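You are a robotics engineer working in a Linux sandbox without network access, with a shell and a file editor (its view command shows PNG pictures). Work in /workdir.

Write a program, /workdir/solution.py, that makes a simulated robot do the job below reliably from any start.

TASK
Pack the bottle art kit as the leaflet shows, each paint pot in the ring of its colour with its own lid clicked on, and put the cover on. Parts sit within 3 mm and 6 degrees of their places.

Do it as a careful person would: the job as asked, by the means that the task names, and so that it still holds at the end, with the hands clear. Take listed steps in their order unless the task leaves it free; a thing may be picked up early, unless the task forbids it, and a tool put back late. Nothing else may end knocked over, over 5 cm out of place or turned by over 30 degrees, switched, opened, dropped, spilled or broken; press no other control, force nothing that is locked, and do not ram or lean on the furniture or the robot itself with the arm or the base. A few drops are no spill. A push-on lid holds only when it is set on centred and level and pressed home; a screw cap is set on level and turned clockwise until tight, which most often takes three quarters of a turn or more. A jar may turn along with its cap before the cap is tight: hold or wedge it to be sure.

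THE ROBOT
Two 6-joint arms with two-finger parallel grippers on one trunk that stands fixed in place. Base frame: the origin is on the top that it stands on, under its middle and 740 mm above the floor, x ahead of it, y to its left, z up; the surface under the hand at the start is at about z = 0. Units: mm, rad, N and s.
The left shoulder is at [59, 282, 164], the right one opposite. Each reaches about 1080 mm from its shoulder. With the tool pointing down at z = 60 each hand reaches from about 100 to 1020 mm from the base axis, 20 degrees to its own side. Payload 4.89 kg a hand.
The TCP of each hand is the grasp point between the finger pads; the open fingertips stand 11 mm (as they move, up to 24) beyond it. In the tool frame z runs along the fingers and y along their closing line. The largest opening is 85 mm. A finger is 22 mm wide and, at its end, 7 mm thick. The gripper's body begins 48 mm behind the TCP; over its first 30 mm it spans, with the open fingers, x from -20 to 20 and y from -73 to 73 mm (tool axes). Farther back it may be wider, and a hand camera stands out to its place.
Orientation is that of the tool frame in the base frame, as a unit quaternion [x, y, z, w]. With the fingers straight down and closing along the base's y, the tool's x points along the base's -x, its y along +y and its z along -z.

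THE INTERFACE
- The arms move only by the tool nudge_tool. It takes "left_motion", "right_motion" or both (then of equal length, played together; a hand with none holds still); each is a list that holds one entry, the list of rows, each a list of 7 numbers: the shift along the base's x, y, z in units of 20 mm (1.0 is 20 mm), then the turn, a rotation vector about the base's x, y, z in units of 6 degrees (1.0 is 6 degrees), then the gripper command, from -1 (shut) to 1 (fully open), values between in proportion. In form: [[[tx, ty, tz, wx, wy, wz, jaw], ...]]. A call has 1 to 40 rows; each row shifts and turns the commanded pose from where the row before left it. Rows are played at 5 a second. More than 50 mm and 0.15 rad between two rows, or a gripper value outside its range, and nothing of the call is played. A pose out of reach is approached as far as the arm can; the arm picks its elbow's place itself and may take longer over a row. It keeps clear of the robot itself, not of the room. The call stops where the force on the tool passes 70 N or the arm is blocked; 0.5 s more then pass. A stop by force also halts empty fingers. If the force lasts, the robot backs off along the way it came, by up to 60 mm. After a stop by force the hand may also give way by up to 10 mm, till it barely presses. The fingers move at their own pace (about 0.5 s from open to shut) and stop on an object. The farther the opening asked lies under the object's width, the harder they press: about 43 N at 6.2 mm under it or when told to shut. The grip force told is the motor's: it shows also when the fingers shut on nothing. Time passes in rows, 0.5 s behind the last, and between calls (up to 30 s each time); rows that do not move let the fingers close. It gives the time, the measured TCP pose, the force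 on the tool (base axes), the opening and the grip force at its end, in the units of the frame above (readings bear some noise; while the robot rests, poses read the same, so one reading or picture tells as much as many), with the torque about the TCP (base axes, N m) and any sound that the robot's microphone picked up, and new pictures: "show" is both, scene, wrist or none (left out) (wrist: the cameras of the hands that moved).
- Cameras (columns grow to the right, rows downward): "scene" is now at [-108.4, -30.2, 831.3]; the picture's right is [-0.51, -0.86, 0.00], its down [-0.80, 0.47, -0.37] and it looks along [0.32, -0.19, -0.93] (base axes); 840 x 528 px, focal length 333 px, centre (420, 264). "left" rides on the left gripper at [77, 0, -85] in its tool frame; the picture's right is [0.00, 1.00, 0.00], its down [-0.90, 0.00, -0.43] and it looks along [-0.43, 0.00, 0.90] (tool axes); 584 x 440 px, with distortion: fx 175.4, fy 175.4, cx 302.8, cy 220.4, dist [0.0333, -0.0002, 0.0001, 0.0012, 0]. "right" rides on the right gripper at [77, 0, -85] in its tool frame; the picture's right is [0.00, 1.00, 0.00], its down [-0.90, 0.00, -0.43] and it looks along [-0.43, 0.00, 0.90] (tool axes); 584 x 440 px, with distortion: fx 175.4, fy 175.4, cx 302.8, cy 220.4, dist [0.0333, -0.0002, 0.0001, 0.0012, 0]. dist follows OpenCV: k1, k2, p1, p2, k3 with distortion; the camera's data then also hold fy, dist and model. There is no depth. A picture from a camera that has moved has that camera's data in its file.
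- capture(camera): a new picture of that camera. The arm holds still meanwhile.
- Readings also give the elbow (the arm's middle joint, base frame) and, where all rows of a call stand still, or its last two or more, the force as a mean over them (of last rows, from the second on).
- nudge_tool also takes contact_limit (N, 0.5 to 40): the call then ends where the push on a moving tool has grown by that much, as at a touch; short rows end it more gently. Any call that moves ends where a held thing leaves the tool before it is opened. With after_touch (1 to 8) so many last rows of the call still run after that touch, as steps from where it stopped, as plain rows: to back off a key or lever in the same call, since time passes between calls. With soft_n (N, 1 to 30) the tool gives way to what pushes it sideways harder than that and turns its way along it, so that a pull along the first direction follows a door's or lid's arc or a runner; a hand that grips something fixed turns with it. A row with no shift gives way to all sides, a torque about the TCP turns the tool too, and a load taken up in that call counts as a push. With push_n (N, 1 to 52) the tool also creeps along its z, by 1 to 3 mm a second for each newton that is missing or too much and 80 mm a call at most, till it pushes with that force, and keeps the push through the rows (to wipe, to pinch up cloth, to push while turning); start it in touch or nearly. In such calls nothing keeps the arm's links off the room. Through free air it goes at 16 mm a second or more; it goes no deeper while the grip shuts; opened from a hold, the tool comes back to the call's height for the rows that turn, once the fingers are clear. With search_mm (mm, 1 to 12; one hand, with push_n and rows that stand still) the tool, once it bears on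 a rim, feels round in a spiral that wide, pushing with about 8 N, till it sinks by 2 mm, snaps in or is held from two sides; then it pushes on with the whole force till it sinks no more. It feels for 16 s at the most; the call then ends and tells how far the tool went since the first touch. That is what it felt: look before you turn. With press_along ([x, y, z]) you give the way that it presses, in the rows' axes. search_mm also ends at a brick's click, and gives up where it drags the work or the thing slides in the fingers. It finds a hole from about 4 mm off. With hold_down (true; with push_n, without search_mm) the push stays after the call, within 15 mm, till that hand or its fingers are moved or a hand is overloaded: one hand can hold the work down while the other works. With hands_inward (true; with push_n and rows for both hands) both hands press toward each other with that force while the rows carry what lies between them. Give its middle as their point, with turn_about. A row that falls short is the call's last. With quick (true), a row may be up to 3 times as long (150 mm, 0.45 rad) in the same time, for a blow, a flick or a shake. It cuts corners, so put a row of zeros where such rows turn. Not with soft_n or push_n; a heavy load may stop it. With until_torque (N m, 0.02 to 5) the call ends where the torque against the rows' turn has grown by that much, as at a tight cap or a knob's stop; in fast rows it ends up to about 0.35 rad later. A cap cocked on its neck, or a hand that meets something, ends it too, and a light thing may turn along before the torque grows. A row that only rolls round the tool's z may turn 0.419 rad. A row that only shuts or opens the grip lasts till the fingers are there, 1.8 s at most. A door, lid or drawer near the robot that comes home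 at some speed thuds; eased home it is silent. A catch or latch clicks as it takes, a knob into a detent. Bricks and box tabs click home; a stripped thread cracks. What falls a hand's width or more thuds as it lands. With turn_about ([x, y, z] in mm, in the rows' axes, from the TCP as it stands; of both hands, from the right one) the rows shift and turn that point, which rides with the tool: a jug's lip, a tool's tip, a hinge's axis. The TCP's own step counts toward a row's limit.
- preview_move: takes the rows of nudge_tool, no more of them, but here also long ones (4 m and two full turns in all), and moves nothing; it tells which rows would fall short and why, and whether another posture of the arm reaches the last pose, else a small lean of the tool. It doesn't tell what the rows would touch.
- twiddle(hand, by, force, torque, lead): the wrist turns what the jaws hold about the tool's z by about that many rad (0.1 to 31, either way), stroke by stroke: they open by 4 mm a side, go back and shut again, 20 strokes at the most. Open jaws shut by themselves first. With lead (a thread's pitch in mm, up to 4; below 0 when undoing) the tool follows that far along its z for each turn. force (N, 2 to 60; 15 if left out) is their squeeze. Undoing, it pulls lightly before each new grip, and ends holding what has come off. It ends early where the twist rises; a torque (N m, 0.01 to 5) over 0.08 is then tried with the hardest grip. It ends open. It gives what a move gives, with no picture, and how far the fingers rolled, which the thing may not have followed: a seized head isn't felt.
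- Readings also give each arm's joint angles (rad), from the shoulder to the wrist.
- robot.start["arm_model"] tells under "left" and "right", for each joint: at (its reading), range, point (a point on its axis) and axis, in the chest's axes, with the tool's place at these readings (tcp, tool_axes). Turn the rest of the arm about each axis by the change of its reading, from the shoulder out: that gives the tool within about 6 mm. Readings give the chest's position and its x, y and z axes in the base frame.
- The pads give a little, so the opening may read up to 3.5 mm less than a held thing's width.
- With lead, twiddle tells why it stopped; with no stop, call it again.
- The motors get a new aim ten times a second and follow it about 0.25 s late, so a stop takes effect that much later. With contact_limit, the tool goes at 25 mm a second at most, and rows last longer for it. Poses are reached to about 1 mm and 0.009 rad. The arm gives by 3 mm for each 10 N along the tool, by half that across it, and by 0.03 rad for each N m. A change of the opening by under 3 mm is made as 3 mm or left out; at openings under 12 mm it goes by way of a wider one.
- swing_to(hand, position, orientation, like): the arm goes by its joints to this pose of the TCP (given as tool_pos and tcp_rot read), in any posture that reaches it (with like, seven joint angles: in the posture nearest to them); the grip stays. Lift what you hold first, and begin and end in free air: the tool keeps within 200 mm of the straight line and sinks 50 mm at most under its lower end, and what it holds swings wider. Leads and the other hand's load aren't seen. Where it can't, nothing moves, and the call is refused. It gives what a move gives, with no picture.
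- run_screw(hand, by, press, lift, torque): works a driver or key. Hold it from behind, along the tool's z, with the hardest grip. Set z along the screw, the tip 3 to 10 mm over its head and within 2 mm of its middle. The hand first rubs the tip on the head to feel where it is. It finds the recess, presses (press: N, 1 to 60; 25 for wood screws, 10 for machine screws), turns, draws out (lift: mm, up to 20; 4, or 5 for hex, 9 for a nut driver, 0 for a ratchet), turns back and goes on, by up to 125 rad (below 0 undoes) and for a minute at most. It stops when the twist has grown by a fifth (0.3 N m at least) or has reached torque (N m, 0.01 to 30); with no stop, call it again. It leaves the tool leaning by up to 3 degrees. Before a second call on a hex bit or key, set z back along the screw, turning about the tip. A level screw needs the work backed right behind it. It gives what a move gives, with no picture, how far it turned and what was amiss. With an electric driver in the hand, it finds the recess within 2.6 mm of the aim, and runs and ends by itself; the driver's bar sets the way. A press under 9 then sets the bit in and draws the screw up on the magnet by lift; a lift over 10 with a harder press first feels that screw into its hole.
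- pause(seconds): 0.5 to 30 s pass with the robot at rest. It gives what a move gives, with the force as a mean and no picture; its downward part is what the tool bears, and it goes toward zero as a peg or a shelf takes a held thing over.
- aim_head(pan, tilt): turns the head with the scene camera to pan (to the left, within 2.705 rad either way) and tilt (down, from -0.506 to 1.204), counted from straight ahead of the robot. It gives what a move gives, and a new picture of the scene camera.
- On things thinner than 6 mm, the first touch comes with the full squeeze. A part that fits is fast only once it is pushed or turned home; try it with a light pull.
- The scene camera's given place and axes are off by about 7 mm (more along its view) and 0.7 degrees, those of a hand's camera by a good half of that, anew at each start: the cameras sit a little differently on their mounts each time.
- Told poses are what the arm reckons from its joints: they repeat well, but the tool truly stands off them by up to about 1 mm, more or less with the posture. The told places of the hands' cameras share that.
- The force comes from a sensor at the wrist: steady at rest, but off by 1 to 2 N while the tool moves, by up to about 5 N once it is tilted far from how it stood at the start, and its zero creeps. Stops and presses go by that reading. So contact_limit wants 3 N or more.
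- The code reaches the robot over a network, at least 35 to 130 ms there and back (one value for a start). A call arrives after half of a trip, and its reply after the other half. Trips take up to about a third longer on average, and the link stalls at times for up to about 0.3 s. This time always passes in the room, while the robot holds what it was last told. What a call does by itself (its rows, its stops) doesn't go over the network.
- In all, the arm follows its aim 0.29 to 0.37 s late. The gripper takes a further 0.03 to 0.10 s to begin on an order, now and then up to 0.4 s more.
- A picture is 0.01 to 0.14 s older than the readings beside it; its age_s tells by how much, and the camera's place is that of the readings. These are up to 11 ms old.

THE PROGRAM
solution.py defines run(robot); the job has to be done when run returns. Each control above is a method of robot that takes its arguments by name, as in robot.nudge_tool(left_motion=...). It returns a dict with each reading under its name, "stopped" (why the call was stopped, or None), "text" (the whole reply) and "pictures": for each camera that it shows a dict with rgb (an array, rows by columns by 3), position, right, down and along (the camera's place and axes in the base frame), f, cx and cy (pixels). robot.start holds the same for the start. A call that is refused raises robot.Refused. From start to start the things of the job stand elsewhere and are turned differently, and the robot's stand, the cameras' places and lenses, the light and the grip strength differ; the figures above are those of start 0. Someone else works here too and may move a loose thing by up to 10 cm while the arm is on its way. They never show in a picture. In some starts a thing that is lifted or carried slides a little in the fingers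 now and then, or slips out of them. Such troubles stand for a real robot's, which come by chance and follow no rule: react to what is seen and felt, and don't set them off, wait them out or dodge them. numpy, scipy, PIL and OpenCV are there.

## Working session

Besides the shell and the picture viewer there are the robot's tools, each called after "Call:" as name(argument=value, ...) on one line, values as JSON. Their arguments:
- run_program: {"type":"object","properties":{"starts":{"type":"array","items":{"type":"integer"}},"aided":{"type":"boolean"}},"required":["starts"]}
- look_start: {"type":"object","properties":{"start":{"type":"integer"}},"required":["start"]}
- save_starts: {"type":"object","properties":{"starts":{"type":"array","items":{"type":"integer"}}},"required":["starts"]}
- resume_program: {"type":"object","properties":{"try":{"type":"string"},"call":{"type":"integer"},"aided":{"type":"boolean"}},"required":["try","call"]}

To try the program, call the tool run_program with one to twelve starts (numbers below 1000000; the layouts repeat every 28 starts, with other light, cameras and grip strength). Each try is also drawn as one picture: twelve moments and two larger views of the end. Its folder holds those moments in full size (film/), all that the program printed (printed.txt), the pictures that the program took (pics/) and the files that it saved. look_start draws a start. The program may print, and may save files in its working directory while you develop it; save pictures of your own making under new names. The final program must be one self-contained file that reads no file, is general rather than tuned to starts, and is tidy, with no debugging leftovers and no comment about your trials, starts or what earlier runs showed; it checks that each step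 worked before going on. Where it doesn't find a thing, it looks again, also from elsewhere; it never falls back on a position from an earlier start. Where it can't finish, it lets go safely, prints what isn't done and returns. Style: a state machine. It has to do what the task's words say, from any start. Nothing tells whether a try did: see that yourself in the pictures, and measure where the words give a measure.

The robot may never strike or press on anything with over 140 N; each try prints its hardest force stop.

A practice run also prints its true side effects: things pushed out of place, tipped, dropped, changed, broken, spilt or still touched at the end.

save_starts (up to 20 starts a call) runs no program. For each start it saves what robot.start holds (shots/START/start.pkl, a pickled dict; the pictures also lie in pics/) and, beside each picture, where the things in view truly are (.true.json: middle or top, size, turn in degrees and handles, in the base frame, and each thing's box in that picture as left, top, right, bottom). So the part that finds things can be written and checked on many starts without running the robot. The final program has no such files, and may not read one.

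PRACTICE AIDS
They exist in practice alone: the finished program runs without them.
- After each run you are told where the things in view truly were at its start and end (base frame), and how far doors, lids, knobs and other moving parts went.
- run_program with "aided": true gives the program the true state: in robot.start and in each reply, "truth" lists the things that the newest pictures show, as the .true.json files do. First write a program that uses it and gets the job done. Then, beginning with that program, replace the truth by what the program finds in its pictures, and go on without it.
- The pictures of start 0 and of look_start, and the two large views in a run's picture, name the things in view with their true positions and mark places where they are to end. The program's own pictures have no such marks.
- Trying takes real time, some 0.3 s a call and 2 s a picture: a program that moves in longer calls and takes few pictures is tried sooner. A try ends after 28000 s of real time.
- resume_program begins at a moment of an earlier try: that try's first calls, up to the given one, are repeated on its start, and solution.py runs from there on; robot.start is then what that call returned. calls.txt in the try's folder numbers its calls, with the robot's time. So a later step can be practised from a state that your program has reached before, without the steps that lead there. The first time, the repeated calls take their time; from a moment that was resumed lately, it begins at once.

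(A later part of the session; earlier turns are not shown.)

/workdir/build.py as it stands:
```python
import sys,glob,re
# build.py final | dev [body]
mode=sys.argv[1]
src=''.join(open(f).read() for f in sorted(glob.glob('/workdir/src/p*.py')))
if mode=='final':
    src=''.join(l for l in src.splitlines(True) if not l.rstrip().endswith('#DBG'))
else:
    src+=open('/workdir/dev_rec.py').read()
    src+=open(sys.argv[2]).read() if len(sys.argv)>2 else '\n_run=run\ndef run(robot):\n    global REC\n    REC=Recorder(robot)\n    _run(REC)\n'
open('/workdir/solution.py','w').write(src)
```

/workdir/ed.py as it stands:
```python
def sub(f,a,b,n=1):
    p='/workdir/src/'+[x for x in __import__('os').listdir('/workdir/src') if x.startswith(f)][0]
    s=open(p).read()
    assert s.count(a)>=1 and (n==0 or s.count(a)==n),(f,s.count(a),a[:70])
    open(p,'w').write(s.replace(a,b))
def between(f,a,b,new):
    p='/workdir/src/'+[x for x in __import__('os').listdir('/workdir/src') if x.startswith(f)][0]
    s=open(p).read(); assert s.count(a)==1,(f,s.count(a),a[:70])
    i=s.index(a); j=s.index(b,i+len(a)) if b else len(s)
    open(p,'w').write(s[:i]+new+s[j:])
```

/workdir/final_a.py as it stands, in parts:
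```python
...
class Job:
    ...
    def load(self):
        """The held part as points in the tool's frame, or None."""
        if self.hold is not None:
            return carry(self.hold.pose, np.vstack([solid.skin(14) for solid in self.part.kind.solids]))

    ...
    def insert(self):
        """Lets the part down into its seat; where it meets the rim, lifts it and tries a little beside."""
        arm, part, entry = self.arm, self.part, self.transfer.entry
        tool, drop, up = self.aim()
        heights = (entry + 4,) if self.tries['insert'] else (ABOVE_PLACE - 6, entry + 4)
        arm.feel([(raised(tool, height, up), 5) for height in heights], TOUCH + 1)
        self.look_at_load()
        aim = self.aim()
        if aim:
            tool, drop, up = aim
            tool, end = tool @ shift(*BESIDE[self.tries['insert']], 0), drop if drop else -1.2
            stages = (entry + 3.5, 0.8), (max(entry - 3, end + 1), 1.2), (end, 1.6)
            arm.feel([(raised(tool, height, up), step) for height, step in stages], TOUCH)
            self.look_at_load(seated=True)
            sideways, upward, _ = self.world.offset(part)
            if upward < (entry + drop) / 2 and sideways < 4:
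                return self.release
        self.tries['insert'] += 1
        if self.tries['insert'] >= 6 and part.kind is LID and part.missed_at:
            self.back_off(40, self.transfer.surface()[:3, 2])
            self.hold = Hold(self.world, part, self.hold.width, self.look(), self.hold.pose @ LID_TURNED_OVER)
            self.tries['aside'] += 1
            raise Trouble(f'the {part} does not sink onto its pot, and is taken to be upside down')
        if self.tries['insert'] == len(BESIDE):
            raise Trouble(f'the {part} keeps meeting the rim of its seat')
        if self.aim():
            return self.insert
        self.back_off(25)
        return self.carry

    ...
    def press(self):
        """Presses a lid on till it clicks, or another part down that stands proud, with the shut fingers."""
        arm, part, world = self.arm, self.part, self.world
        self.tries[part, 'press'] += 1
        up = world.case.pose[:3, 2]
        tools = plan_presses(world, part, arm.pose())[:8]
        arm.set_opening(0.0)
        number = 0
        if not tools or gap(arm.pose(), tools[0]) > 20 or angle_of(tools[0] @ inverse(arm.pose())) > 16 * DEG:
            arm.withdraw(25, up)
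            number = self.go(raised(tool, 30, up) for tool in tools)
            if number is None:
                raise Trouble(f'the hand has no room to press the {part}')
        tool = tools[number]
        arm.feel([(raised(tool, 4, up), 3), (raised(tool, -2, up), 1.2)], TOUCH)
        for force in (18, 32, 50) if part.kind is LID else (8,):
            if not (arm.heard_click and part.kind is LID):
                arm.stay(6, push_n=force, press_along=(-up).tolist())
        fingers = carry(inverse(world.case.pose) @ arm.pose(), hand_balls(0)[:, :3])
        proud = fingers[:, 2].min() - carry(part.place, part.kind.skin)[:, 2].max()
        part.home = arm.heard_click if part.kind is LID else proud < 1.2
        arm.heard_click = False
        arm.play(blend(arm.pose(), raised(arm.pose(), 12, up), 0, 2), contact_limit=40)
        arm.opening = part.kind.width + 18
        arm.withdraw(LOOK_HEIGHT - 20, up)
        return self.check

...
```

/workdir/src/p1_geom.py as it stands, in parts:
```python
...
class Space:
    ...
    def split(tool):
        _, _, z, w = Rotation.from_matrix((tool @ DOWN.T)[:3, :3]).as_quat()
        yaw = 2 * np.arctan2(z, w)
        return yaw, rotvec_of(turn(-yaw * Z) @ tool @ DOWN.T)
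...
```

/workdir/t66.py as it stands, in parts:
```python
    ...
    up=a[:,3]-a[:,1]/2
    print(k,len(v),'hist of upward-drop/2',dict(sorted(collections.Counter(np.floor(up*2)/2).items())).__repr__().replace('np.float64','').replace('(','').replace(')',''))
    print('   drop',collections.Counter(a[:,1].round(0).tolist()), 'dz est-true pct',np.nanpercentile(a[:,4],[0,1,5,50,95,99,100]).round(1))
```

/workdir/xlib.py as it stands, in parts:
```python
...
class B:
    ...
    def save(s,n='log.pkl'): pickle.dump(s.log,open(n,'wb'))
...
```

```bash
cd /workdir && python3 - <<'EOF'
import glob,json,numpy as np,os
fs=sorted(glob.glob('runs/040_start1037/pics/*_right.json'))
print(open(fs[100]).read()[:900])
out=[]
for f in fs:
    d=json.load(open(f))
    p=np.array(d['position']); r,dn,al=[np.array(d[k]) for k in('right','down','along')]
    # tool axes
    y=r; z=0.903*al-0.43*dn; x=np.cross(y,z)
    tcp=p-77*x+85*z
    out.append((os.path.basename(f)[:3],tcp,np.degrees(np.arccos(-z[2]/np.linalg.norm(z))),np.degrees(np.arctan2(-x[1],-x[0]))))
for n,t,l,yaw in out:
    if 215<int(n)<320 or int(n)>450: print(n,t.round(0).astype(int).tolist(),round(l),round(yaw),end=' | ')
EOF
```

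```text
{"position": [187.5, -35.6, 127.8], "right": [-0.9997, -0.0258, -0.0012], "down": [-0.0204, 0.7629, 0.6462], "along": [-0.0158, 0.6461, -0.7631], "f": 175.4, "cx": 302.8, "cy": 220.4, "fy": 175.4, "dist": [0.0333, -0.0002, 0.0001, 0.0012, 0], "model": "radial", "age_s": 0.028}
216 [185, 16, 68] 0 -178 | 218 [185, 16, 66] 0 -179 | 220 [185, 16, 68] 0 -178 | 223 [186, 15, 65] 0 -179 | 225 [185, 15, 68] 0 -179 | 227 [186, 17, 66] 0 -178 | 229 [185, 16, 68] 0 -178 | 231 [187, 16, 55] 0 -179 | 234 [187, 16, 109] 0 -179 | 236 [58, 127, 87] 15 -165 | 240 [45, 125, 35] 15 -165 | 243 [185, 57, 92] 15 91 | 245 [185, 60, 68] 15 92 | 247 [185, 59, 65] 15 91 | 249 [185, 59, 68] 15 92 | 251 [185, 58, 64] 15 91 | 253 [184, 59, 68] 15 92 | 255 [185, 58, 64] 15 92 | 258 [185, 58, 67] 15 91 | 260 [185, 60, 65] 15 91 | 262 [184, 59, 68] 15 92 | 264 [184, 59, 65] 15 92 | 266 [184, 59, 68] 15 92 | 268 [185, 59, 65] 15 92 | 270 [185, 59, 68] 15 91 | 272 [185, 57, 63] 15 92 | 274 [185, 59, 68] 15 92 | 276 [185, 61, 65] 15 91 | 280 [185, 59, 92] 15 92 | 282 [184, 59, 67] 15 91 | 284 [184, 59, 65] 15 92 | 286 [185, 58, 68] 15 92 | 288 [185, 58, 64] 15 92 | 290 [185, 59, 68] 15 92 | 292 [185, 58, 64] 15 92 | 294 [185, 58, 68] 15 92 | 296 [185, 60, 65] 15 92 | 298 [185, 59, 68] 15 91 | 300 [184, 58, 65] 15 92 | 302 [184, 59, 68] 15 91 | 305 [185, 59, 65] 15 91 | 307 [185, 59, 68] 15 92 | 309 [185, 57, 57] 15 92 | 312 [185, 57, 112] 15 92 | 314 [525, 202, 85] 11 -180 | 317 [517, 203, 34] 11 -180 | 453 [242, -344, 93] 15 -90 | 456 [227, -343, 41] 15 -90 | 459 [149, -31, 98] 0 -89 | 461 [383, -14, 75] 1 0 | 465 [385, -14, 90] 0 0 | 467 [385, -14, 92] 1 0 | 470 [384, -14, 38] 2 0 | 474 [149, -32, 101] 0 -88 | 476 [383, -14, 79] 0 0 | 480 [383, -14, 93] 0 1 | 482 [370, -14, 90] 1 1 | 485 [368,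 -13, 36] 2 1 | 488 [148, -15, 98] 0 -88 | 490 [149, -16, 69] 0 -88 | 493 [148, -15, 64] 2 -89 | 495 [147, -15, 68] 2 -89 | 497 [149, -15, 64] 2 -89 | 499 [148, -15, 69] 2 -88 | 501 [149, -14, 63] 2 -89 | 503 [148, -15, 69] 2 -89 | 505 [149, -16, 64] 2 -89 | 507 [148, -15, 68] 2 -89 | 509 [149, -15, 65] 2 -89 | 511 [149, -16, 69] 2 -89 | 513 [147, -14, 64] 2 -89 | 515 [148, -15, 68] 2 -89 | 517 [148, -14, 63] 2 -89 | 519 [148, -15, 68] 2 -89 | 521 [148, -17, 64] 2 -89 | 524 [149, -15, 97] 2 -89 | 526 [148, -15, 69] 2 -89 | 528 [148, -15, 64] 2 -89 | 530 [148, -16, 69] 2 -89 | 533 [148, -15, 63] 2 -89 | 535 [147, -15, 68] 2 -89 | 537 [149, -15, 63] 2 -89 | 539 [148, -15, 69] 2 -89 | 541 [148, -16, 64] 2 -89 | 543 [148, -15, 69] 2 -89 | 545 [149, -15, 64] 2 -88 | 547 [148, -16, 69] 2 -89 | 549 [148, -15, 63] 2 -88 | 551 [148, -15, 69] 2 -88 | 553 [148, -14, 64] 2 -89 | 555 [149, -15, 69] 2 -89 | 557 [148, -17, 64] 2 -88 | 560 [369, -14, 73] 2 0 | 564 [368, -14, 94] 2 0 | 567 [387, -14, 92] 1 0 | 570 [386, -13, 44] 2 0 | 575 [532, -12, 137] 0 0 | 577 [467, 52, 135] 0 0 | 579 [402, -12, 136] 0 0 | 581 [467, -78, 137] 0 0 | 583 [534, -5, 136] 0 0 | 585 [469, 59, 137] 0 0 | 587 [404, -5, 136] 0 1 | 589 [469, -71, 136] 0 0 | 592 [535, -4, 135] 0 0 | 594 [469, 59, 137] 0 0 | 596 [404, -5, 137] 0 0 | 598 [469, -71, 137] 0 0 | 600 [337, -6, 89] 0 0 | 603 [335, -6, 37] 0 1 | 606 [335, -4, 77] 1 0 | 610 [334, -4, 93] 1 0 | 612 [385, -5, 89] 1 0 | 615 [386, -4, 37] 2 0 | 619 [149, -33, 98] 0 -88 | 621 [149, -32, 69] 0 -89 | 623 [148, -33, 65] 0 -89 | 625 [149, -31, 71] 1 -88 | 628 [383, -12, 75] 1 0 | 632 [385, -15, 92] 1 0 | 634 [371, -15, 91] 1 0 | 637 [370, -15, 37] 2 1 | 640 [149, -17, 98] 0 -89 | 642 [148, -16, 69] 0 -89 | 644 [148, -15, 64] 1 -89 | 646 [149, -15, 70] 1 -89 | 648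 [148, -16, 64] 1 -89 | 651 [148, -15, 70] 1 -89 | 653 [149, -15, 64] 1 -89 | 655 [149, -15, 70] 1 -89 | 657 [147, -16, 64] 1 -88 | 659 [149, -15, 70] 1 -88 | 661 [148, -15, 64] 1 -89 | 663 [149, -15, 70] 1 -88 | 665 [147, -16, 64] 1 -89 | 667 [148, -15, 70] 1 -89 | 669 [148, -14, 64] 1 -89 | 671 [148, -15, 70] 1 -89 | 673 [149, -17, 64] 1 -89 | 676 [148, -16, 100] 1 -89 | 678 [149, -15, 71] 1 -88 | 680 [148, -16, 64] 1 -89 | 682 [148, -15, 70] 1 -88 | 684 [148, -15, 64] 1 -89 | 686 [149, -15, 70] 1 -88 | 688 [147, -15, 64] 1 -89 | 690 [149, -15, 70] 1 -89 | 692 [148, -16, 64] 1 -89 | 694 [148, -15, 70] 1 -88 | 696 [149, -15, 64] 1 -89 | 699 [149, -15, 70] 1 -89 | 701 [148, -16, 63] 1 -88 | 703 [149, -15, 70] 1 -89 | 705 [148, -14, 64] 1 -89 | 707 [149, -15, 70] 1 -89 | 709 [148, -16, 63] 1 -88 | 712 [369, -14, 75] 1 0 | 716 [368, -13, 91] 1 0 | 718 [385, -13, 93] 1 0 | 721 [386, -13, 39] 2 0 | 724 [148, -33, 101] 0 -88 | 726 [149, -33, 72] 0 -89 | 731 [216, -113, 137] 0 -88 | 734 [151, -48, 137] 0 -89 | 736 [86, -113, 136] 0 -88 | 738 [151, -178, 136] 0 -88 | 740 [184, -58, 126] 0 -88 | 742 [187, -157, 126] 1 -88 | 744 [149, -34, 113] 1 -88 | 748 [150, -34, 58] 0 -88 | 751 [149, -31, 99] 1 -88 | 753 [149, -31, 69] 0 -88 | 755 [149, -31, 58] 0 -88 | 758 [149, -31, 113] 1 -88 | 760 [185, -58, 126] 0 -88 | 762 [187, -158, 126] 0 -88 | 764 [418, -360, 147] 0 -90 | 767 [418, -356, 92] 0 -90 | 771 [184, -29, 139] 0 -88 | 773 [183, -29, 115] 0 -88 | 775 [183, -30, 102] 0 -88 | 778 [183, -30, 157] 0 -88 | 
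```

```bash
cd /workdir && python3 - <<'EOF'
from PIL import Image
ns=[485,490,497,507,644,755]
W=Image.new('RGB',(3*640,2*480))
for i,n in enumerate(ns):
    im=Image.open(f'runs/040_start1037/pics/{n}_right.png').crop((142,30,462,270)).resize((640,480),Image.LANCZOS)
    W.paste(im,(i%3*640,i//3*480))
W.save('pics/m1037.png')
EOF
```

```text
(no output)
```

View /workdir/pics/m1037.png

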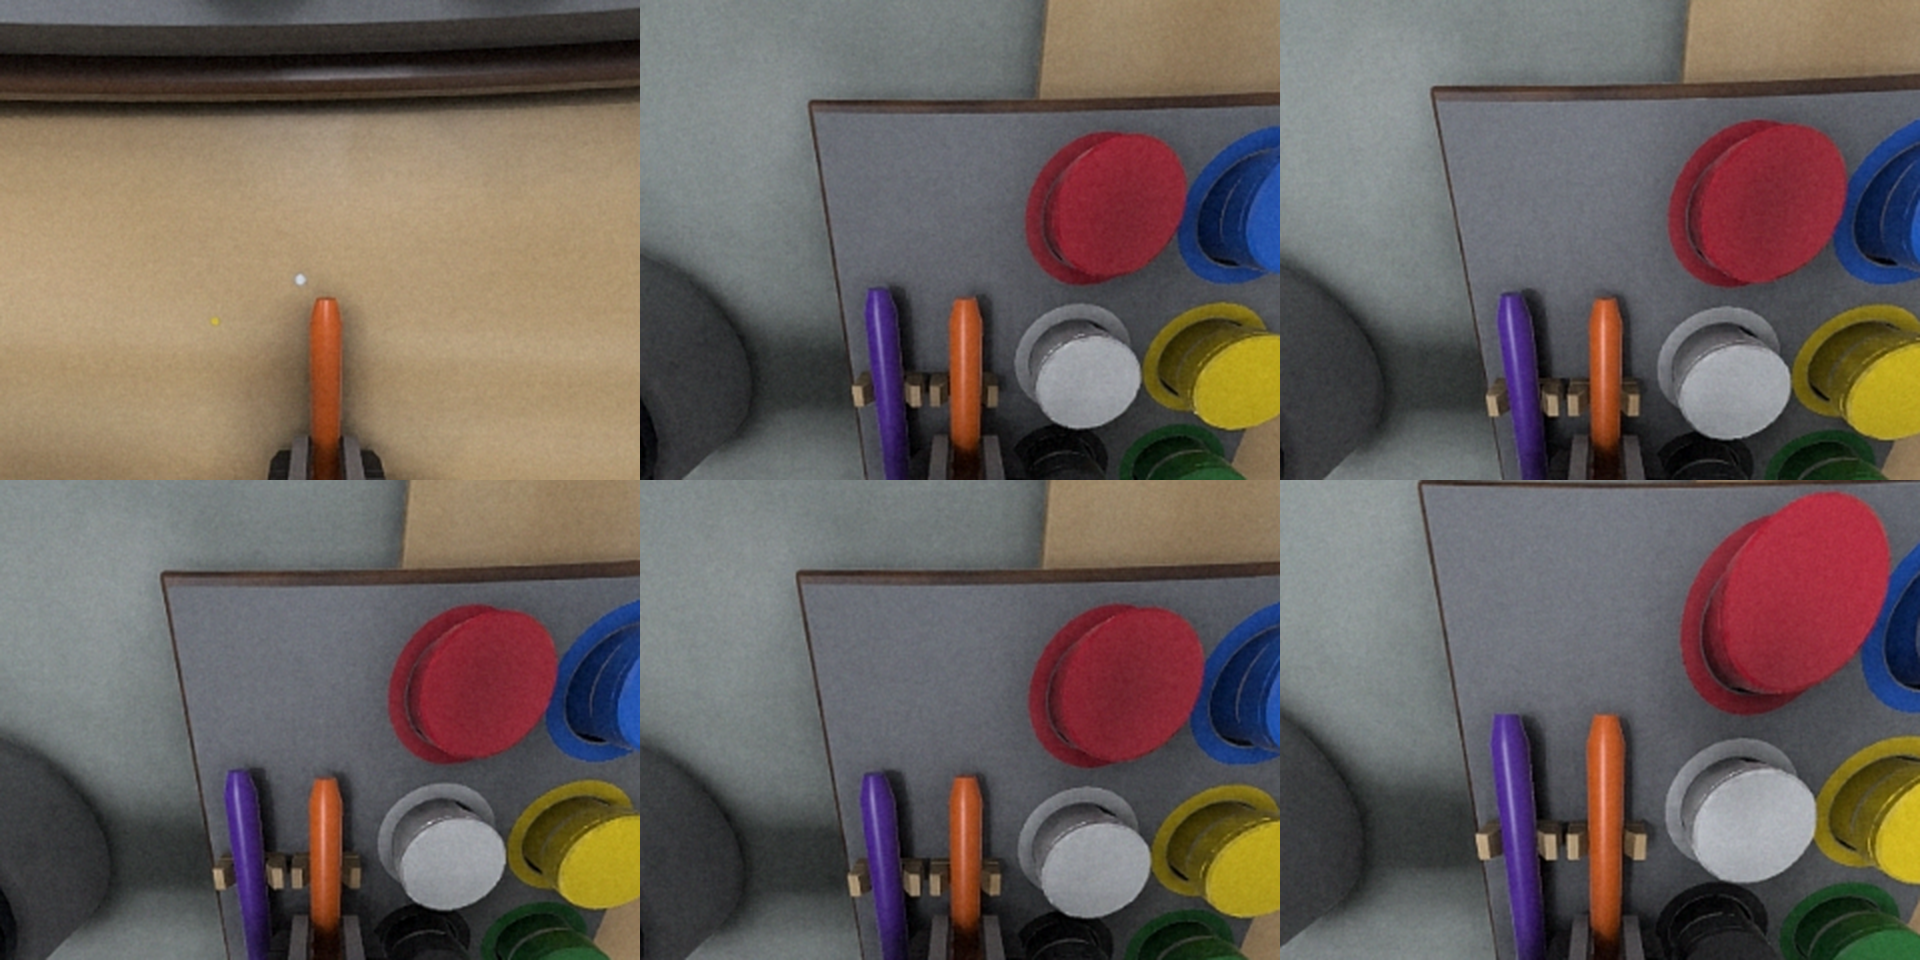

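```bash
cd /workdir && cat devlib.py | head -80; sed -n '/^# Keeping track/,$p' src/p6_find.py
```

```text
import glob,os
for f in sorted(glob.glob('/workdir/src/p*.py')): exec(compile(open(f).read(),f,'exec'))
from rec import load,shots,sheet
from truth import true_name
np.set_printoptions(precision=2,suppress=True,linewidth=200)
RUNS=sorted(os.path.basename(r) for r in glob.glob('/workdir/runs/01[12]_*'))
def tool_of(rd): return shift(rd['right_tool_pos'])@turn(Rotation.from_quat(rd['right_tcp_rot']).as_rotvec())
_r=load('011_start0')[0][2]; TOLD=told_mount(_r['pictures']['right'],tool_of(_r))
def views_of(S,mount=TOLD): return [View(p,tool_of(rd),rd['right_gripper_width'],mount) for p,rd,_,_ in S]
def true_pose(p,t):
    R=turn(t['yaw']*DEG*Z)
    if p.kind is BRUSH: R=R@turn(90*DEG*Y)
    elif p.kind is BOTTLE: R=turn((t['yaw']+90)*DEG*Z)
    elif t['tilt']: R=turn((1 if p.kind is LID else -1)*t['tilt']*DEG*Y)@(R if not p.kind.round else np.eye(4))
    mid=p.kind.middle if p.kind is not CASE else np.array([0,0,17-FOAM_TOP])
    return shift(t['centre'])@R@shift(-mid)
def true_world(S):
    T={}
    for s in S[::-1]:
        for t in s[2].get('truth',[]): T[t['name']]=t
    w=World()
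    for p in [w.case]+w.parts:
        if true_name(p) in T: p.pose=true_pose(p,T[true_name(p)])
    return w
def overlay(view,items,centre,half=45,k=4):
    c=np.round(view.project(np.array(centre,float))).astype(int); x0,y0=c-half
    im=cv2.warpAffine(view.image[:,:,::-1].copy(),np.array([[k,0,-x0*k],[0,k,-y0*k]],float),(2*half*k,2*half*k),flags=cv2.INTER_CUBIC).clip(0,255).astype(np.uint8)
    for shape,pose,*h in items:
        s=Sighting(view,shape,pose,1.5,*h)
        for p,m,c in zip(view.project(s.points),s.misses,s.contrast):
            cv2.circle(im,tuple(np.round((p-(x0,y0))*k).astype(int)),1,(0,255,0) if abs(m)<.7 and c>3.5 else (255,0,255),-1)
    return im
VERB=False
def LOG(*a):
    if VERB: print(*[np.round(x,2) if isinstance(x,(np.ndarray,np.floating,float)) else x for x in a])
import pickle
def setup(run,n=12,layers=True):
    S=shots(load(run)); tw=true_world(S[:12]); m,c,board,bal=pickle.load(open(f'/workdir/cal/{run}.pkl','rb'))
    V=views_of(S[:n],m)
    for v in V*layers: add_layers(v,bal)
    w=World(); w.board=tw.board=board; w.case.pose=c
    return S,tw,V,w,m,bal

class REC: n=0; clock=0
def TRUE(p): return ''

def dumps(run):
    out=[]
    with open(f'/workdir/runs/{run}/dump.pkl','rb') as f:
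        while True:
            try: out.append(pickle.load(f))
            except EOFError: return out
def world_of(d):
    w=World(); w.board=d['board']; w.case.pose=d['case']; w.surveyed=True
    for p,(pose,packed) in zip(w.parts,d['parts']): p.pose,p.packed=pose,packed
    w.racks=[Solid(a,b) for a,b in d['racks']]
    if 'fixtures' in d: w.fixtures=[Solid(a,b) for a,b in d['fixtures']]; w.refused=d['refused']
    elif w.board is not None: w.set_board(w.board@shift(-3,0,0),0)
    return w
class Run:
    def __init__(s,run):
        s.name=run; s.R=load(run); s.S={x[3]:x for x in shots(s.R)}; s.D={d['n']:d for d in dumps(run)}
    def view(s,n,layers=True):
        d=s.D[n]; v=views_of([s.S[n]],d['mount'])[0]
        if layers: add_layers(v,d['bal'])
        return v
    def truth(s,n,part):
        return next((t for t in s.S[n][2].get('truth',[]) if t['name']==true_name(part)),None)
    def tool(s,n): return tool_of(s.S[n][1])
def moved(frame, change): return frame @ motion(change) @ inverse(frame)
# Keeping track of things that have been found
# ---------------------------------------------------------------------------
def track_case(world, view, covered=False):
    """Brings the case's pose up to date; tells whether the view bears it out. Through the cover its edges are faint."""
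    case, least = world.case, 0.5 if covered else 0.65
    fit = fit_case(world, view, case.pose, (1.5, 1.5, 1, 1, 1, 1), (2.5, 2, 1.5, 1.5))
    if fit.support < least + 0.15:          # it may have rocked on the board's edge, or been pushed
        rocked = fit_case(world, view, case.pose, (4, 4, 6, 3, 3, 3), (5, 4, 3, 3, 2.5, 2, 1.5, 1.5))
        for other in (rocked, sight_case(world, view, case.pose)):
            if other and other.support > max(fit.support + 0.05, 0.7):
                fit = other
    LOG('  case', fit.support, fit.length, (lambda d: np.r_[d[:3, 3], rotvec_of(d) / DEG])(inverse(case.pose) @ fit.pose))  #DBG
    if fit.support > least:
        world.set_case(fit.pose)
    return fit.support > least


def refit(world, part, view):
    """A loose part's pose as one more view shows it, as (borne out, fit)."""
    pose = slide_to_match(part, [view], [part.pose], grid(6, 1.5))[1]
    frame = shift(part.middle())
    lean = 0.01 if tilt_of(part.pose) < 0.5 * DEG else 1.5
    spread = (2.5, 2.5, 0.4 + lean / 3, lean, lean, 0.01 if part.kind.round and tilt_of(part.pose) < 0.5 * DEG else 3)
    fits = [Fit(outline_of(part), guess, [view], frame, spread, hiders_of(world, part)) for guess in (part.pose, pose)]
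    fit = fits[1] if fits[1].support > fits[0].support + 0.03 else fits[0]
    skin, ray = carry(fit.pose, part.kind.skin), view.eye - carry(fit.pose, part.kind.middle)
    sunk = world.ground(skin, with_case=False).min() - skin[:, 2].min()
    fit.pose = raised(fit.pose, max(sunk, 0), ray / ray[2])
    return fit.support + colour_score(part, [view], fit.pose) / 2 > 0.62, fit


# By how many degrees a part may swing between the pads.
SWINGS = [0] + [sign * angle for angle in (4, 9, 15, 22, 29, 36, 44) for sign in (1, -1)]


class Hold:
    """How a part sits in the hand: its pose in the tool frame, and its outline as the camera saw it there."""

    def __init__(self, world, part, width, view, guess):
        self.world, self.part, self.width = world, part, width
        self.pads = shift(0, 0, fingertip(width) - 6)
        hiders = hiders_of(world, part)
        fit = Fit(outline_of(part), view.tool @ guess, [view], view.tool @ self.pads,
                  (0.5, 0.15, 0.35, 0.2, 0.4, 0.4), hiders, (2.5, 2, 1.5, 1.5))
        self.pose = inverse(view.tool) @ fit.pose
        self.outline = traced(view, outline_of(part), fit.pose, hiders)
        if len(self.outline.points) < 15:
            self.pose, self.outline = guess, outline_of(part)
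        self.first_pose = self.pose
        LOG('  hold', fit.support, fit.length, fit.change * (1, 1, 1, 57, 57, 57))  #DBG

    def has_slid(self):
        change = inverse(self.pads) @ self.pose @ inverse(self.first_pose) @ self.pads
        return np.linalg.norm(change[:3, 3]) > 1.6 or angle_of(change) > 5 * DEG

    def measure(self, view, seated):
        """Follows the part if it has slid or swung between the pads; tells whether the view shows it."""
        part, frame, pose = self.part, view.tool @ self.pads, view.tool @ self.pose
        hiders = hiders_of(self.world, part)
        play = 4 if part.kind is BOTTLE else 1      # across the fingers: the pads may squeeze it along its taper

        def merit(fit):             # a shift across the fingers is unlikely, and looks much like one along them
            change = inverse(frame) @ fit.pose @ inverse(pose) @ frame
            return fit.support - 0.005 * angle_of(change) / DEG - 0.05 * abs(change[0, 3]) / play

        firm = slid = Fit(self.outline, pose, [view], frame, (0.3, 0.2, 0.3, 0.1, 0.3, 0.3), hiders, (1.5, 1.5))
        if firm.support < (0.5 if seated else 0.75):
            steps = np.array([(x, 0, z) for x in range(-2 * play, 2 * play + 1) for z in range(-8, 13)])
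            slides = steps @ frame[:3, :3].T
            angles = [angle for angle in SWINGS if part.kind.round or abs(angle) < 10]
            swung = [pivoted(pose, frame[:3, 3], angle * DEG * frame[:3, 1]) for angle in angles]
            scores = np.array([edge_match(view, self.outline, each, slides) for each in swung])
            scores += 0.3 * np.array([colour_match(part, view, each, slides) for each in swung])
            scores -= 0.025 * np.abs(steps[:, 0]) / play
            guesses = [shift(slides[row.argmax()]) @ each for row, each in zip(scores, swung)]
            guesses = [pose, guesses[0]] + [guesses[i] for i in np.argsort(-scores.max(1))[:2] if i]
            spread, reaches = (0.4 * play, 0.2, 2, 0.2, 2, 0.6), (2.5, 2, 1.5, 1.5)
            slid = max((Fit(self.outline, each, [view], frame, spread, hiders, reaches) for each in guesses), key=merit)
        self.dbg = firm, slid  #DBG
        LOG('  held', firm.support, firm.length, '| loose', slid.support, (lambda d: np.r_[d[:3, 3], rotvec_of(d) / DEG])(inverse(frame) @ slid.pose @ inverse(pose) @ frame), 'SLID' * int(merit(slid) > firm.support + 0.16))  #DBG
        if merit(slid) > firm.support + 0.16:
            self.pose = inverse(view.tool) @ slid.pose
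        return max(firm.support, slid.support) > 0.4
```

```bash
cd /workdir && grep -E "INSERT|CHOOSE" runs/041_start1037/log.txt | cut -c1-120 | head -70; grep -B1 "INSERT" runs/041_start1037/log.txt | grep load | cut -c1-130 | head -20;  grep "  check" runs/041_start1037/log.txt | cut -c1-200 | tail -8
```

```text
CHOOSE green pot 39 68 [184.15, -15.95, 5.9]
CHOOSE green pot 46 110 [182.82, -7.98, 0.05]
  INSERT green pot 0 drop 1.62 force [0.0, 0.0, 0.5] [0.08, 2.29, 0.13]
CHOOSE green pot 61 131 [0.29, 1.67, 0.12]
CHOOSE yellow pot 61 131 [121.69, -7.88, 0.06]
  INSERT yellow pot 0 drop 1.66 force [-0.9, 0.0, 3.1] [0.18, 2.43, 0.06]
CHOOSE yellow pot 76 152 [0.38, 1.02, 0.31]
CHOOSE blue pot 76 152 [194.42, -8.34, 0.08]
  INSERT blue pot 0 drop 1.28 force [0.0, 0.3, 0.4] [0.28, 2.01, 0.16]
CHOOSE blue pot 91 174 [0.29, 2.04, 0.18]
CHOOSE green lid 91 174 [399.13, -31.4, 0.95]
  INSERT green lid 0 drop 0.0 force [-0.4, -0.1, 3.3] [0.3, 0.24, 0.19]
CHOOSE green lid 112 206 [0.55, -1.16, 0.08]
CHOOSE yellow lid 112 206 [385.67, -31.07, 0.16]
  INSERT yellow lid 0 drop 0.0 force [0.3, 0.2, 1.2] [0.39, 2.6, 0.16]
CHOOSE yellow lid 133 239 [0.16, 0.34, 0.09]
CHOOSE blue lid 133 239 [259.03, -32.32, 0.92]
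  INSERT blue lid 0 drop 0.0 force [-0.2, 0.1, 1.3] [0.14, 2.59, 0.29]
CHOOSE blue lid 153 269 [0.24, 0.5, 0.06]
CHOOSE black pot 153 269 [174.02, -7.99, 0.16]
  INSERT black pot 0 drop 1.03 force [0.3, 0.3, 1.1] [0.3, 2.02, 0.23]
CHOOSE black pot 168 292 [0.24, 0.75, 0.16]
CHOOSE white pot 168 292 [289.9, -8.04, 0.05]
CHOOSE white pot 184 313 [251.6, -10.16, 1.7]
  INSERT white pot 0 drop 1.04 force [1.3, 0.4, 0.5] [0.81, 12.56, 0.2]
  INSERT white pot 1 drop 1.04 force [0.8, 0.2, 0.2] [0.37, 12.87, 0.51]
  INSERT white pot 2 drop 1.04 force [0.0, -0.2, 0.6] [1.3, 1.95, 0.3]
CHOOSE white pot 207 356 [0.24, 1.89, 0.13]
CHOOSE red pot 207 356 [159.37, -16.6, 0.16]
  INSERT red pot 0 drop 4.36 force [-0.4, 0.3, 0.4] [0.51, 11.81, 0.25]
  INSERT red pot 1 drop 4.36 force [-0.5, -0.1, 0.4] [0.62, 12.5, 0.23]
  INSERT red pot 2 drop 4.36 force [-0.1, 0.5, 1.0] [0.82, 5.12, 0.32]
CHOOSE red pot 230 386 [0.19, 0.44, 0.19]
CHOOSE black lid 230 386 [399.36, -33.27, 35.13]
CHOOSE black lid 244 415 [141.03, -30.02, 0.1]
  INSERT black lid 0 drop 0.0 force [0.3, 0.1, 2.2] [0.25, 2.47, 0.05]
CHOOSE black lid 265 450 [0.15, 0.15, 0.08]
CHOOSE white lid 265 450 [197.19, -33.03, 1.93]
  INSERT white lid 0 drop 0.0 force [0.6, 0.0, 2.1] [0.62, 2.99, 0.16]
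CHOOSE white lid 285 479 [0.22, -0.19, 0.11]
CHOOSE red lid 285 479 [309.53, -31.59, 1.56]
CHOOSE red lid 299 508 [147.18, -30.2, 0.19]
  INSERT red lid 0 drop 0.0 force [0.9, 0.1, 1.8] [0.27, 3.65, 0.11]
  INSERT red lid 1 drop 0.0 force [0.7, 0.0, 1.5] [0.3, 3.66, 0.13]
  INSERT red lid 2 drop 0.0 force [0.4, 0.1, 2.1] [0.31, 3.65, 0.11]
  INSERT red lid 3 drop 0.0 force [0.5, 0.2, 1.0] [0.94, 10.09, 0.59]
  INSERT red lid 4 drop 0.0 force [0.7, -0.1, 1.6] [0.42, 3.71, 0.12]
  INSERT red lid 5 drop 0.0 force [0.9, -0.5, 1.4] [0.64, 3.67, 0.36]
  INSERT red lid 6 drop 0.0 force [0.2, -0.2, 1.4] [2.01, 3.62, 0.1]
  INSERT red lid 7 drop 0.0 force [0.3, -0.4, 1.3] [1.51, 9.95, 0.14]
  INSERT red lid 0 drop 0.0 force [0.4, -0.5, 2.2] [0.45, 3.7, 0.16]
  INSERT red lid 1 drop 0.0 force [0.4, -0.4, 1.6] [0.32, 3.75, 0.32]
  INSERT red lid 2 drop 0.0 force [0.8, -0.4, 1.6] [0.59, 3.68, 0.15]
  INSERT red lid 3 drop 0.0 force [1.1, -0.6, 1.5] [0.25, 3.69, 0.16]
  INSERT red lid 4 drop 0.0 force [1.3, -0.2, 2.0] [0.48, 3.65, 0.33]
  INSERT red lid 5 drop 0.0 force [0.5, -0.3, 1.6] [0.78, 3.7, 0.21]
  INSERT red lid 6 drop 0.0 force [0.2, -0.4, 1.6] [1.08, 3.66, 0.24]
  INSERT red lid 7 drop 0.0 force [0.5, -0.1, 1.1] [1.4, 9.89, 0.25]
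CHOOSE red lid 381 608 [146.23, -30.39, 0.23]
  INSERT red lid 0 drop 0.0 force [0.7, -0.7, 2.0] [0.23, 2.09, 0.31]
CHOOSE red lid 402 640 [0.25, 0.42, 0.2]
CHOOSE sponge dauber 402 640 [232.2, -8.28, 0.12]
  INSERT sponge dauber 0 drop 0.0 force [0.6, 0.2, 1.4] [0.1, 1.85, 0.43]
CHOOSE sponge dauber 417 665 [0.26, 1.64, 0.1]
CHOOSE white bottle 417 665 [283.38, -13.41, 78.35]
  INSERT white bottle 0 drop 2.13 force [1.7, -0.5, 1.1] [0.29, 5.95, 0.07]
  INSERT white bottle 1 drop 2.13 force [1.0, -0.4, -0.6] [0.76, 5.26, 0.12]
  INSERT white bottle 2 drop 2.13 force [0.6, -0.4, 0.8] [0.78, 3.45, 0.36]
CHOOSE white bottle 440 700 [0.51, 0.71, 0.08]
CHOOSE purple brush 440 700 [344.67, -16.95, 0.99]
  load 58 [232.93, -30.45, 33.73] T[234, -32, 34] y-28 t0 off [0.08, 2.29, 0.13]
  load 73 [232.29, 16.45, 33.88] T[233, 17, 35] y39 t0 off [0.18, 2.43, 0.06]
  load 88 [231.14, 63.64, 33.39] T[232, 64, 34] y101 t0 off [0.28, 2.01, 0.16]
  load 103 [233.24, -30.54, 45.07] T[233, -31, 47] y-42 t1 off [0.3, 0.24, 0.19]
  load 124 [231.84, 16.87, 47.29] T[234, 17, 47] y-29 t0 off [0.39, 2.6, 0.16]
  load 145 [231.54, 63.85, 47.39] T[232, 65, 47] y115 t1 off [0.14, 2.59, 0.29]
  load 165 [187.47, -31.04, 33.35] T[187, -32, 33] y121 t1 off [0.3, 2.02, 0.23]
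  load 196 [187.18, 16.22, 43.98] T[185, 16, 44] y-143 t1 off [0.81, 12.56, 0.2]
  load 200 [186.64, 15.58, 44.19] T[185, 16, 44] y-143 t2 off [0.37, 12.87, 0.51]
  load 204 [187.64, 15.88, 33.09] T[186, 16, 33] y-143 t1 off [1.3, 1.95, 0.3]
  load 219 [184.92, 63.04, 43.33] T[185, 64, 44] y158 t0 off [0.51, 11.81, 0.25]
  load 223 [185.57, 63.73, 43.95] T[186, 64, 44] y158 t0 off [0.62, 12.5, 0.23]
  load 227 [185.45, 62.6, 36.64] T[186, 63, 37] y158 t0 off [0.82, 5.12, 0.32]
  load 256 [187.39, -31.54, 46.73]  off [0.25, 2.47, 0.05]
  load 277 [186.42, 16.03, 47.63]  off [0.62, 2.99, 0.16]
  load 311 [185.15, 62.61, 48.35] T[184, 64, 47] y59 t0 off [0.27, 3.65, 0.11]
  load 315 [185.45, 62.91, 48.35] T[185, 64, 47] y59 t0 off [0.3, 3.66, 0.13]
  load 319 [185.25, 63.11, 48.15] T[185, 64, 47] y59 t0 off [0.31, 3.65, 0.11]
  load 323 [184.46, 63.67, 54.84] T[184, 65, 53] y59 t1 off [0.94, 10.09, 0.59]
  load 327 [184.92, 62.52, 48.44] T[184, 64, 47] y59 t0 off [0.42, 3.71, 0.12]
  check 299 True 0.99 50.41 [1.17, -0.5, -0.08, -0.0, 0.0, 0.0] [147.18, -30.2, 0.19] T[331, 36, 14] y-63 t0 T[183, -32, 26] y-89 t0
  check 381 True 0.99 50.67 [0.05, -0.06, -0.07, 0.0, 0.0, -0.0] [146.23, -30.39, 0.23] T[330, 36, 14] y-62 t0 T[182, -32, 26] y-89 t0
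  check 402 True 0.79 54.35 [-0.23, 0.1, 0.42, 0.15, -0.13, 0.0] [0.25, 0.42, 0.2] T[185, 64, 46] y59 t0 T[182, -32, 26] y-89 t0
  check 417 True 1.0 38.85 [0.26, 0.02, 1.64, -0.09, -0.05, 0.0] [0.26, 1.64, 0.1] T[211, -74, 38] y-85 t0 T[182, -32, 26] y-89 t0
  check 440 True 0.95 114.91 [-0.01, 0.51, 0.71, 0.02, 0.07, -0.03] [0.51, 0.71, 0.08] T[205, -121, 33] y-89 t0 T[182, -32, 26] y-89 t0
  check 455 True 0.97 66.47 [0.65, 0.26, -0.09, 0.0, -0.1, -0.47] [0.7, -0.09, 0.49] T[122, -37, 40] y-89 t9 T[182, -32, 26] y-89 t0
  check 470 True 0.96 124.14 [0.02, 0.06, -0.11, -0.0, 0.27, 0.45] [0.06, -0.11, 0.53] T[149, -37, 40] y-88 t9 T[182, -32, 26] y-89 t0
  check 508 True 0.93 103.63 [0.88, 0.33, 0.18, 0.38, -0.12, 0.35] [0.94, 0.18, 0.54] T[183, -33, 54] y-89 t0 T[182, -32, 26] y-89 t0
```

```bash
cd /workdir && cat > t67.py <<'EOF'
import glob,re,collections,numpy as np
ups=collections.defaultdict(list); pr=collections.defaultdict(list); lidp=[]
for f in sorted(glob.glob('runs/0[2-4]*/log.txt')):
    if int(f[5:8])<26: continue
    L=open(f).read().splitlines(); cur=None; lp=[]
    for i,l in enumerate(L):
        m=re.match(r'CHOOSE (\w+) (\w+) \d+ \d+ \[(.*?)\]',l)
        if m:
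            cur=m[2]; o=[float(x) for x in m[3].split(',')]
            if o[0]<2.6 and abs(o[1])<8: ups[cur].append(o[1])
        m=re.match(r'\s+proud (\S+) (\w+)',l)
        if m:
            if cur=='lid':
                if m[2]=='True': lp.append(float(m[1]))
            else: pr[cur].append((f[5:18],float(m[1]),round(o[1],1)))
    if lp: lidp.append((round(np.median(lp),1),f[5:18]))
for k,v in ups.items(): print(k,len(v),np.percentile(v,[0,5,50,95,99,100]).round(1))
for k,v in pr.items(): print(k,v)
lidp.sort(); print(lidp[:4],lidp[len(lidp)//2],lidp[-4:])
EOF
python3 t67.py | sed 's/np.float64//g'
```

```text
pot 524 [-2.3 -0.8  0.4  2.1  2.7  3.1]
lid 1033 [-5.3 -1.7 -0.4  0.7  1.4  2.4]
dauber 163 [-1.3 -0.6  0.4  1.3  1.6  1.9]
bottle 163 [-2.2 -0.8  0.9  1.7  2.   2.2]
brush 323 [-1.1 -0.8 -0.3  0.1  0.3  0.5]
cover 72 [-1.  -0.6  0.   0.8  0.9  1. ]
pot [('027_start53/l', -0.74, 2.2), ('028_start58/l', -0.39, 2.3), ('029_start64/l', -0.47, 2.5), ('030_start123/', -0.97, 2.7), ('031_start128/', -0.79, 2.6), ('033_start144/', -0.39, 2.4), ('033_start148/', -0.25, 2.3), ('034_start157/', -0.06, 2.3), ('034_start157/', -0.62, 2.6), ('038_start164/', -0.18, 2.3), ('038_start167/', -1.07, 2.4), ('038_start178/', 0.15, 2.7)]
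bottle [('028_start63/l', -4.69, 2.2)]
[((-4.3), '033_start138/'), ((-3.9), '038_start166/'), ((-2.8), '036_start182/'), ((-2.7), '032_start141/')] ((-1.8), '028_start61/l') [((-1.0), '035_start151/'), ((-0.9), '027_start57/l'), ((-0.8), '034_start151/'), ((-0.2), '041_start1037')]
```

```bash
cd /workdir && cat > e.py <<'EOF'
from ed import *
sub('p7',"""            if upward < (entry + drop) / 2 and sideways < 4:
""","""            doubt = 0.6 * min(self.tries['insert'], 3)      # if it stops there again, the height is likely misread
            if upward < (entry + drop) / 2 + doubt and sideways < 4:
""")
sub('p7',"else proud < 1.2","else proud < 1.7")
EOF
python3 e.py; python3 wrap.py; python3 build.py dev
```

```text
(no output)
```

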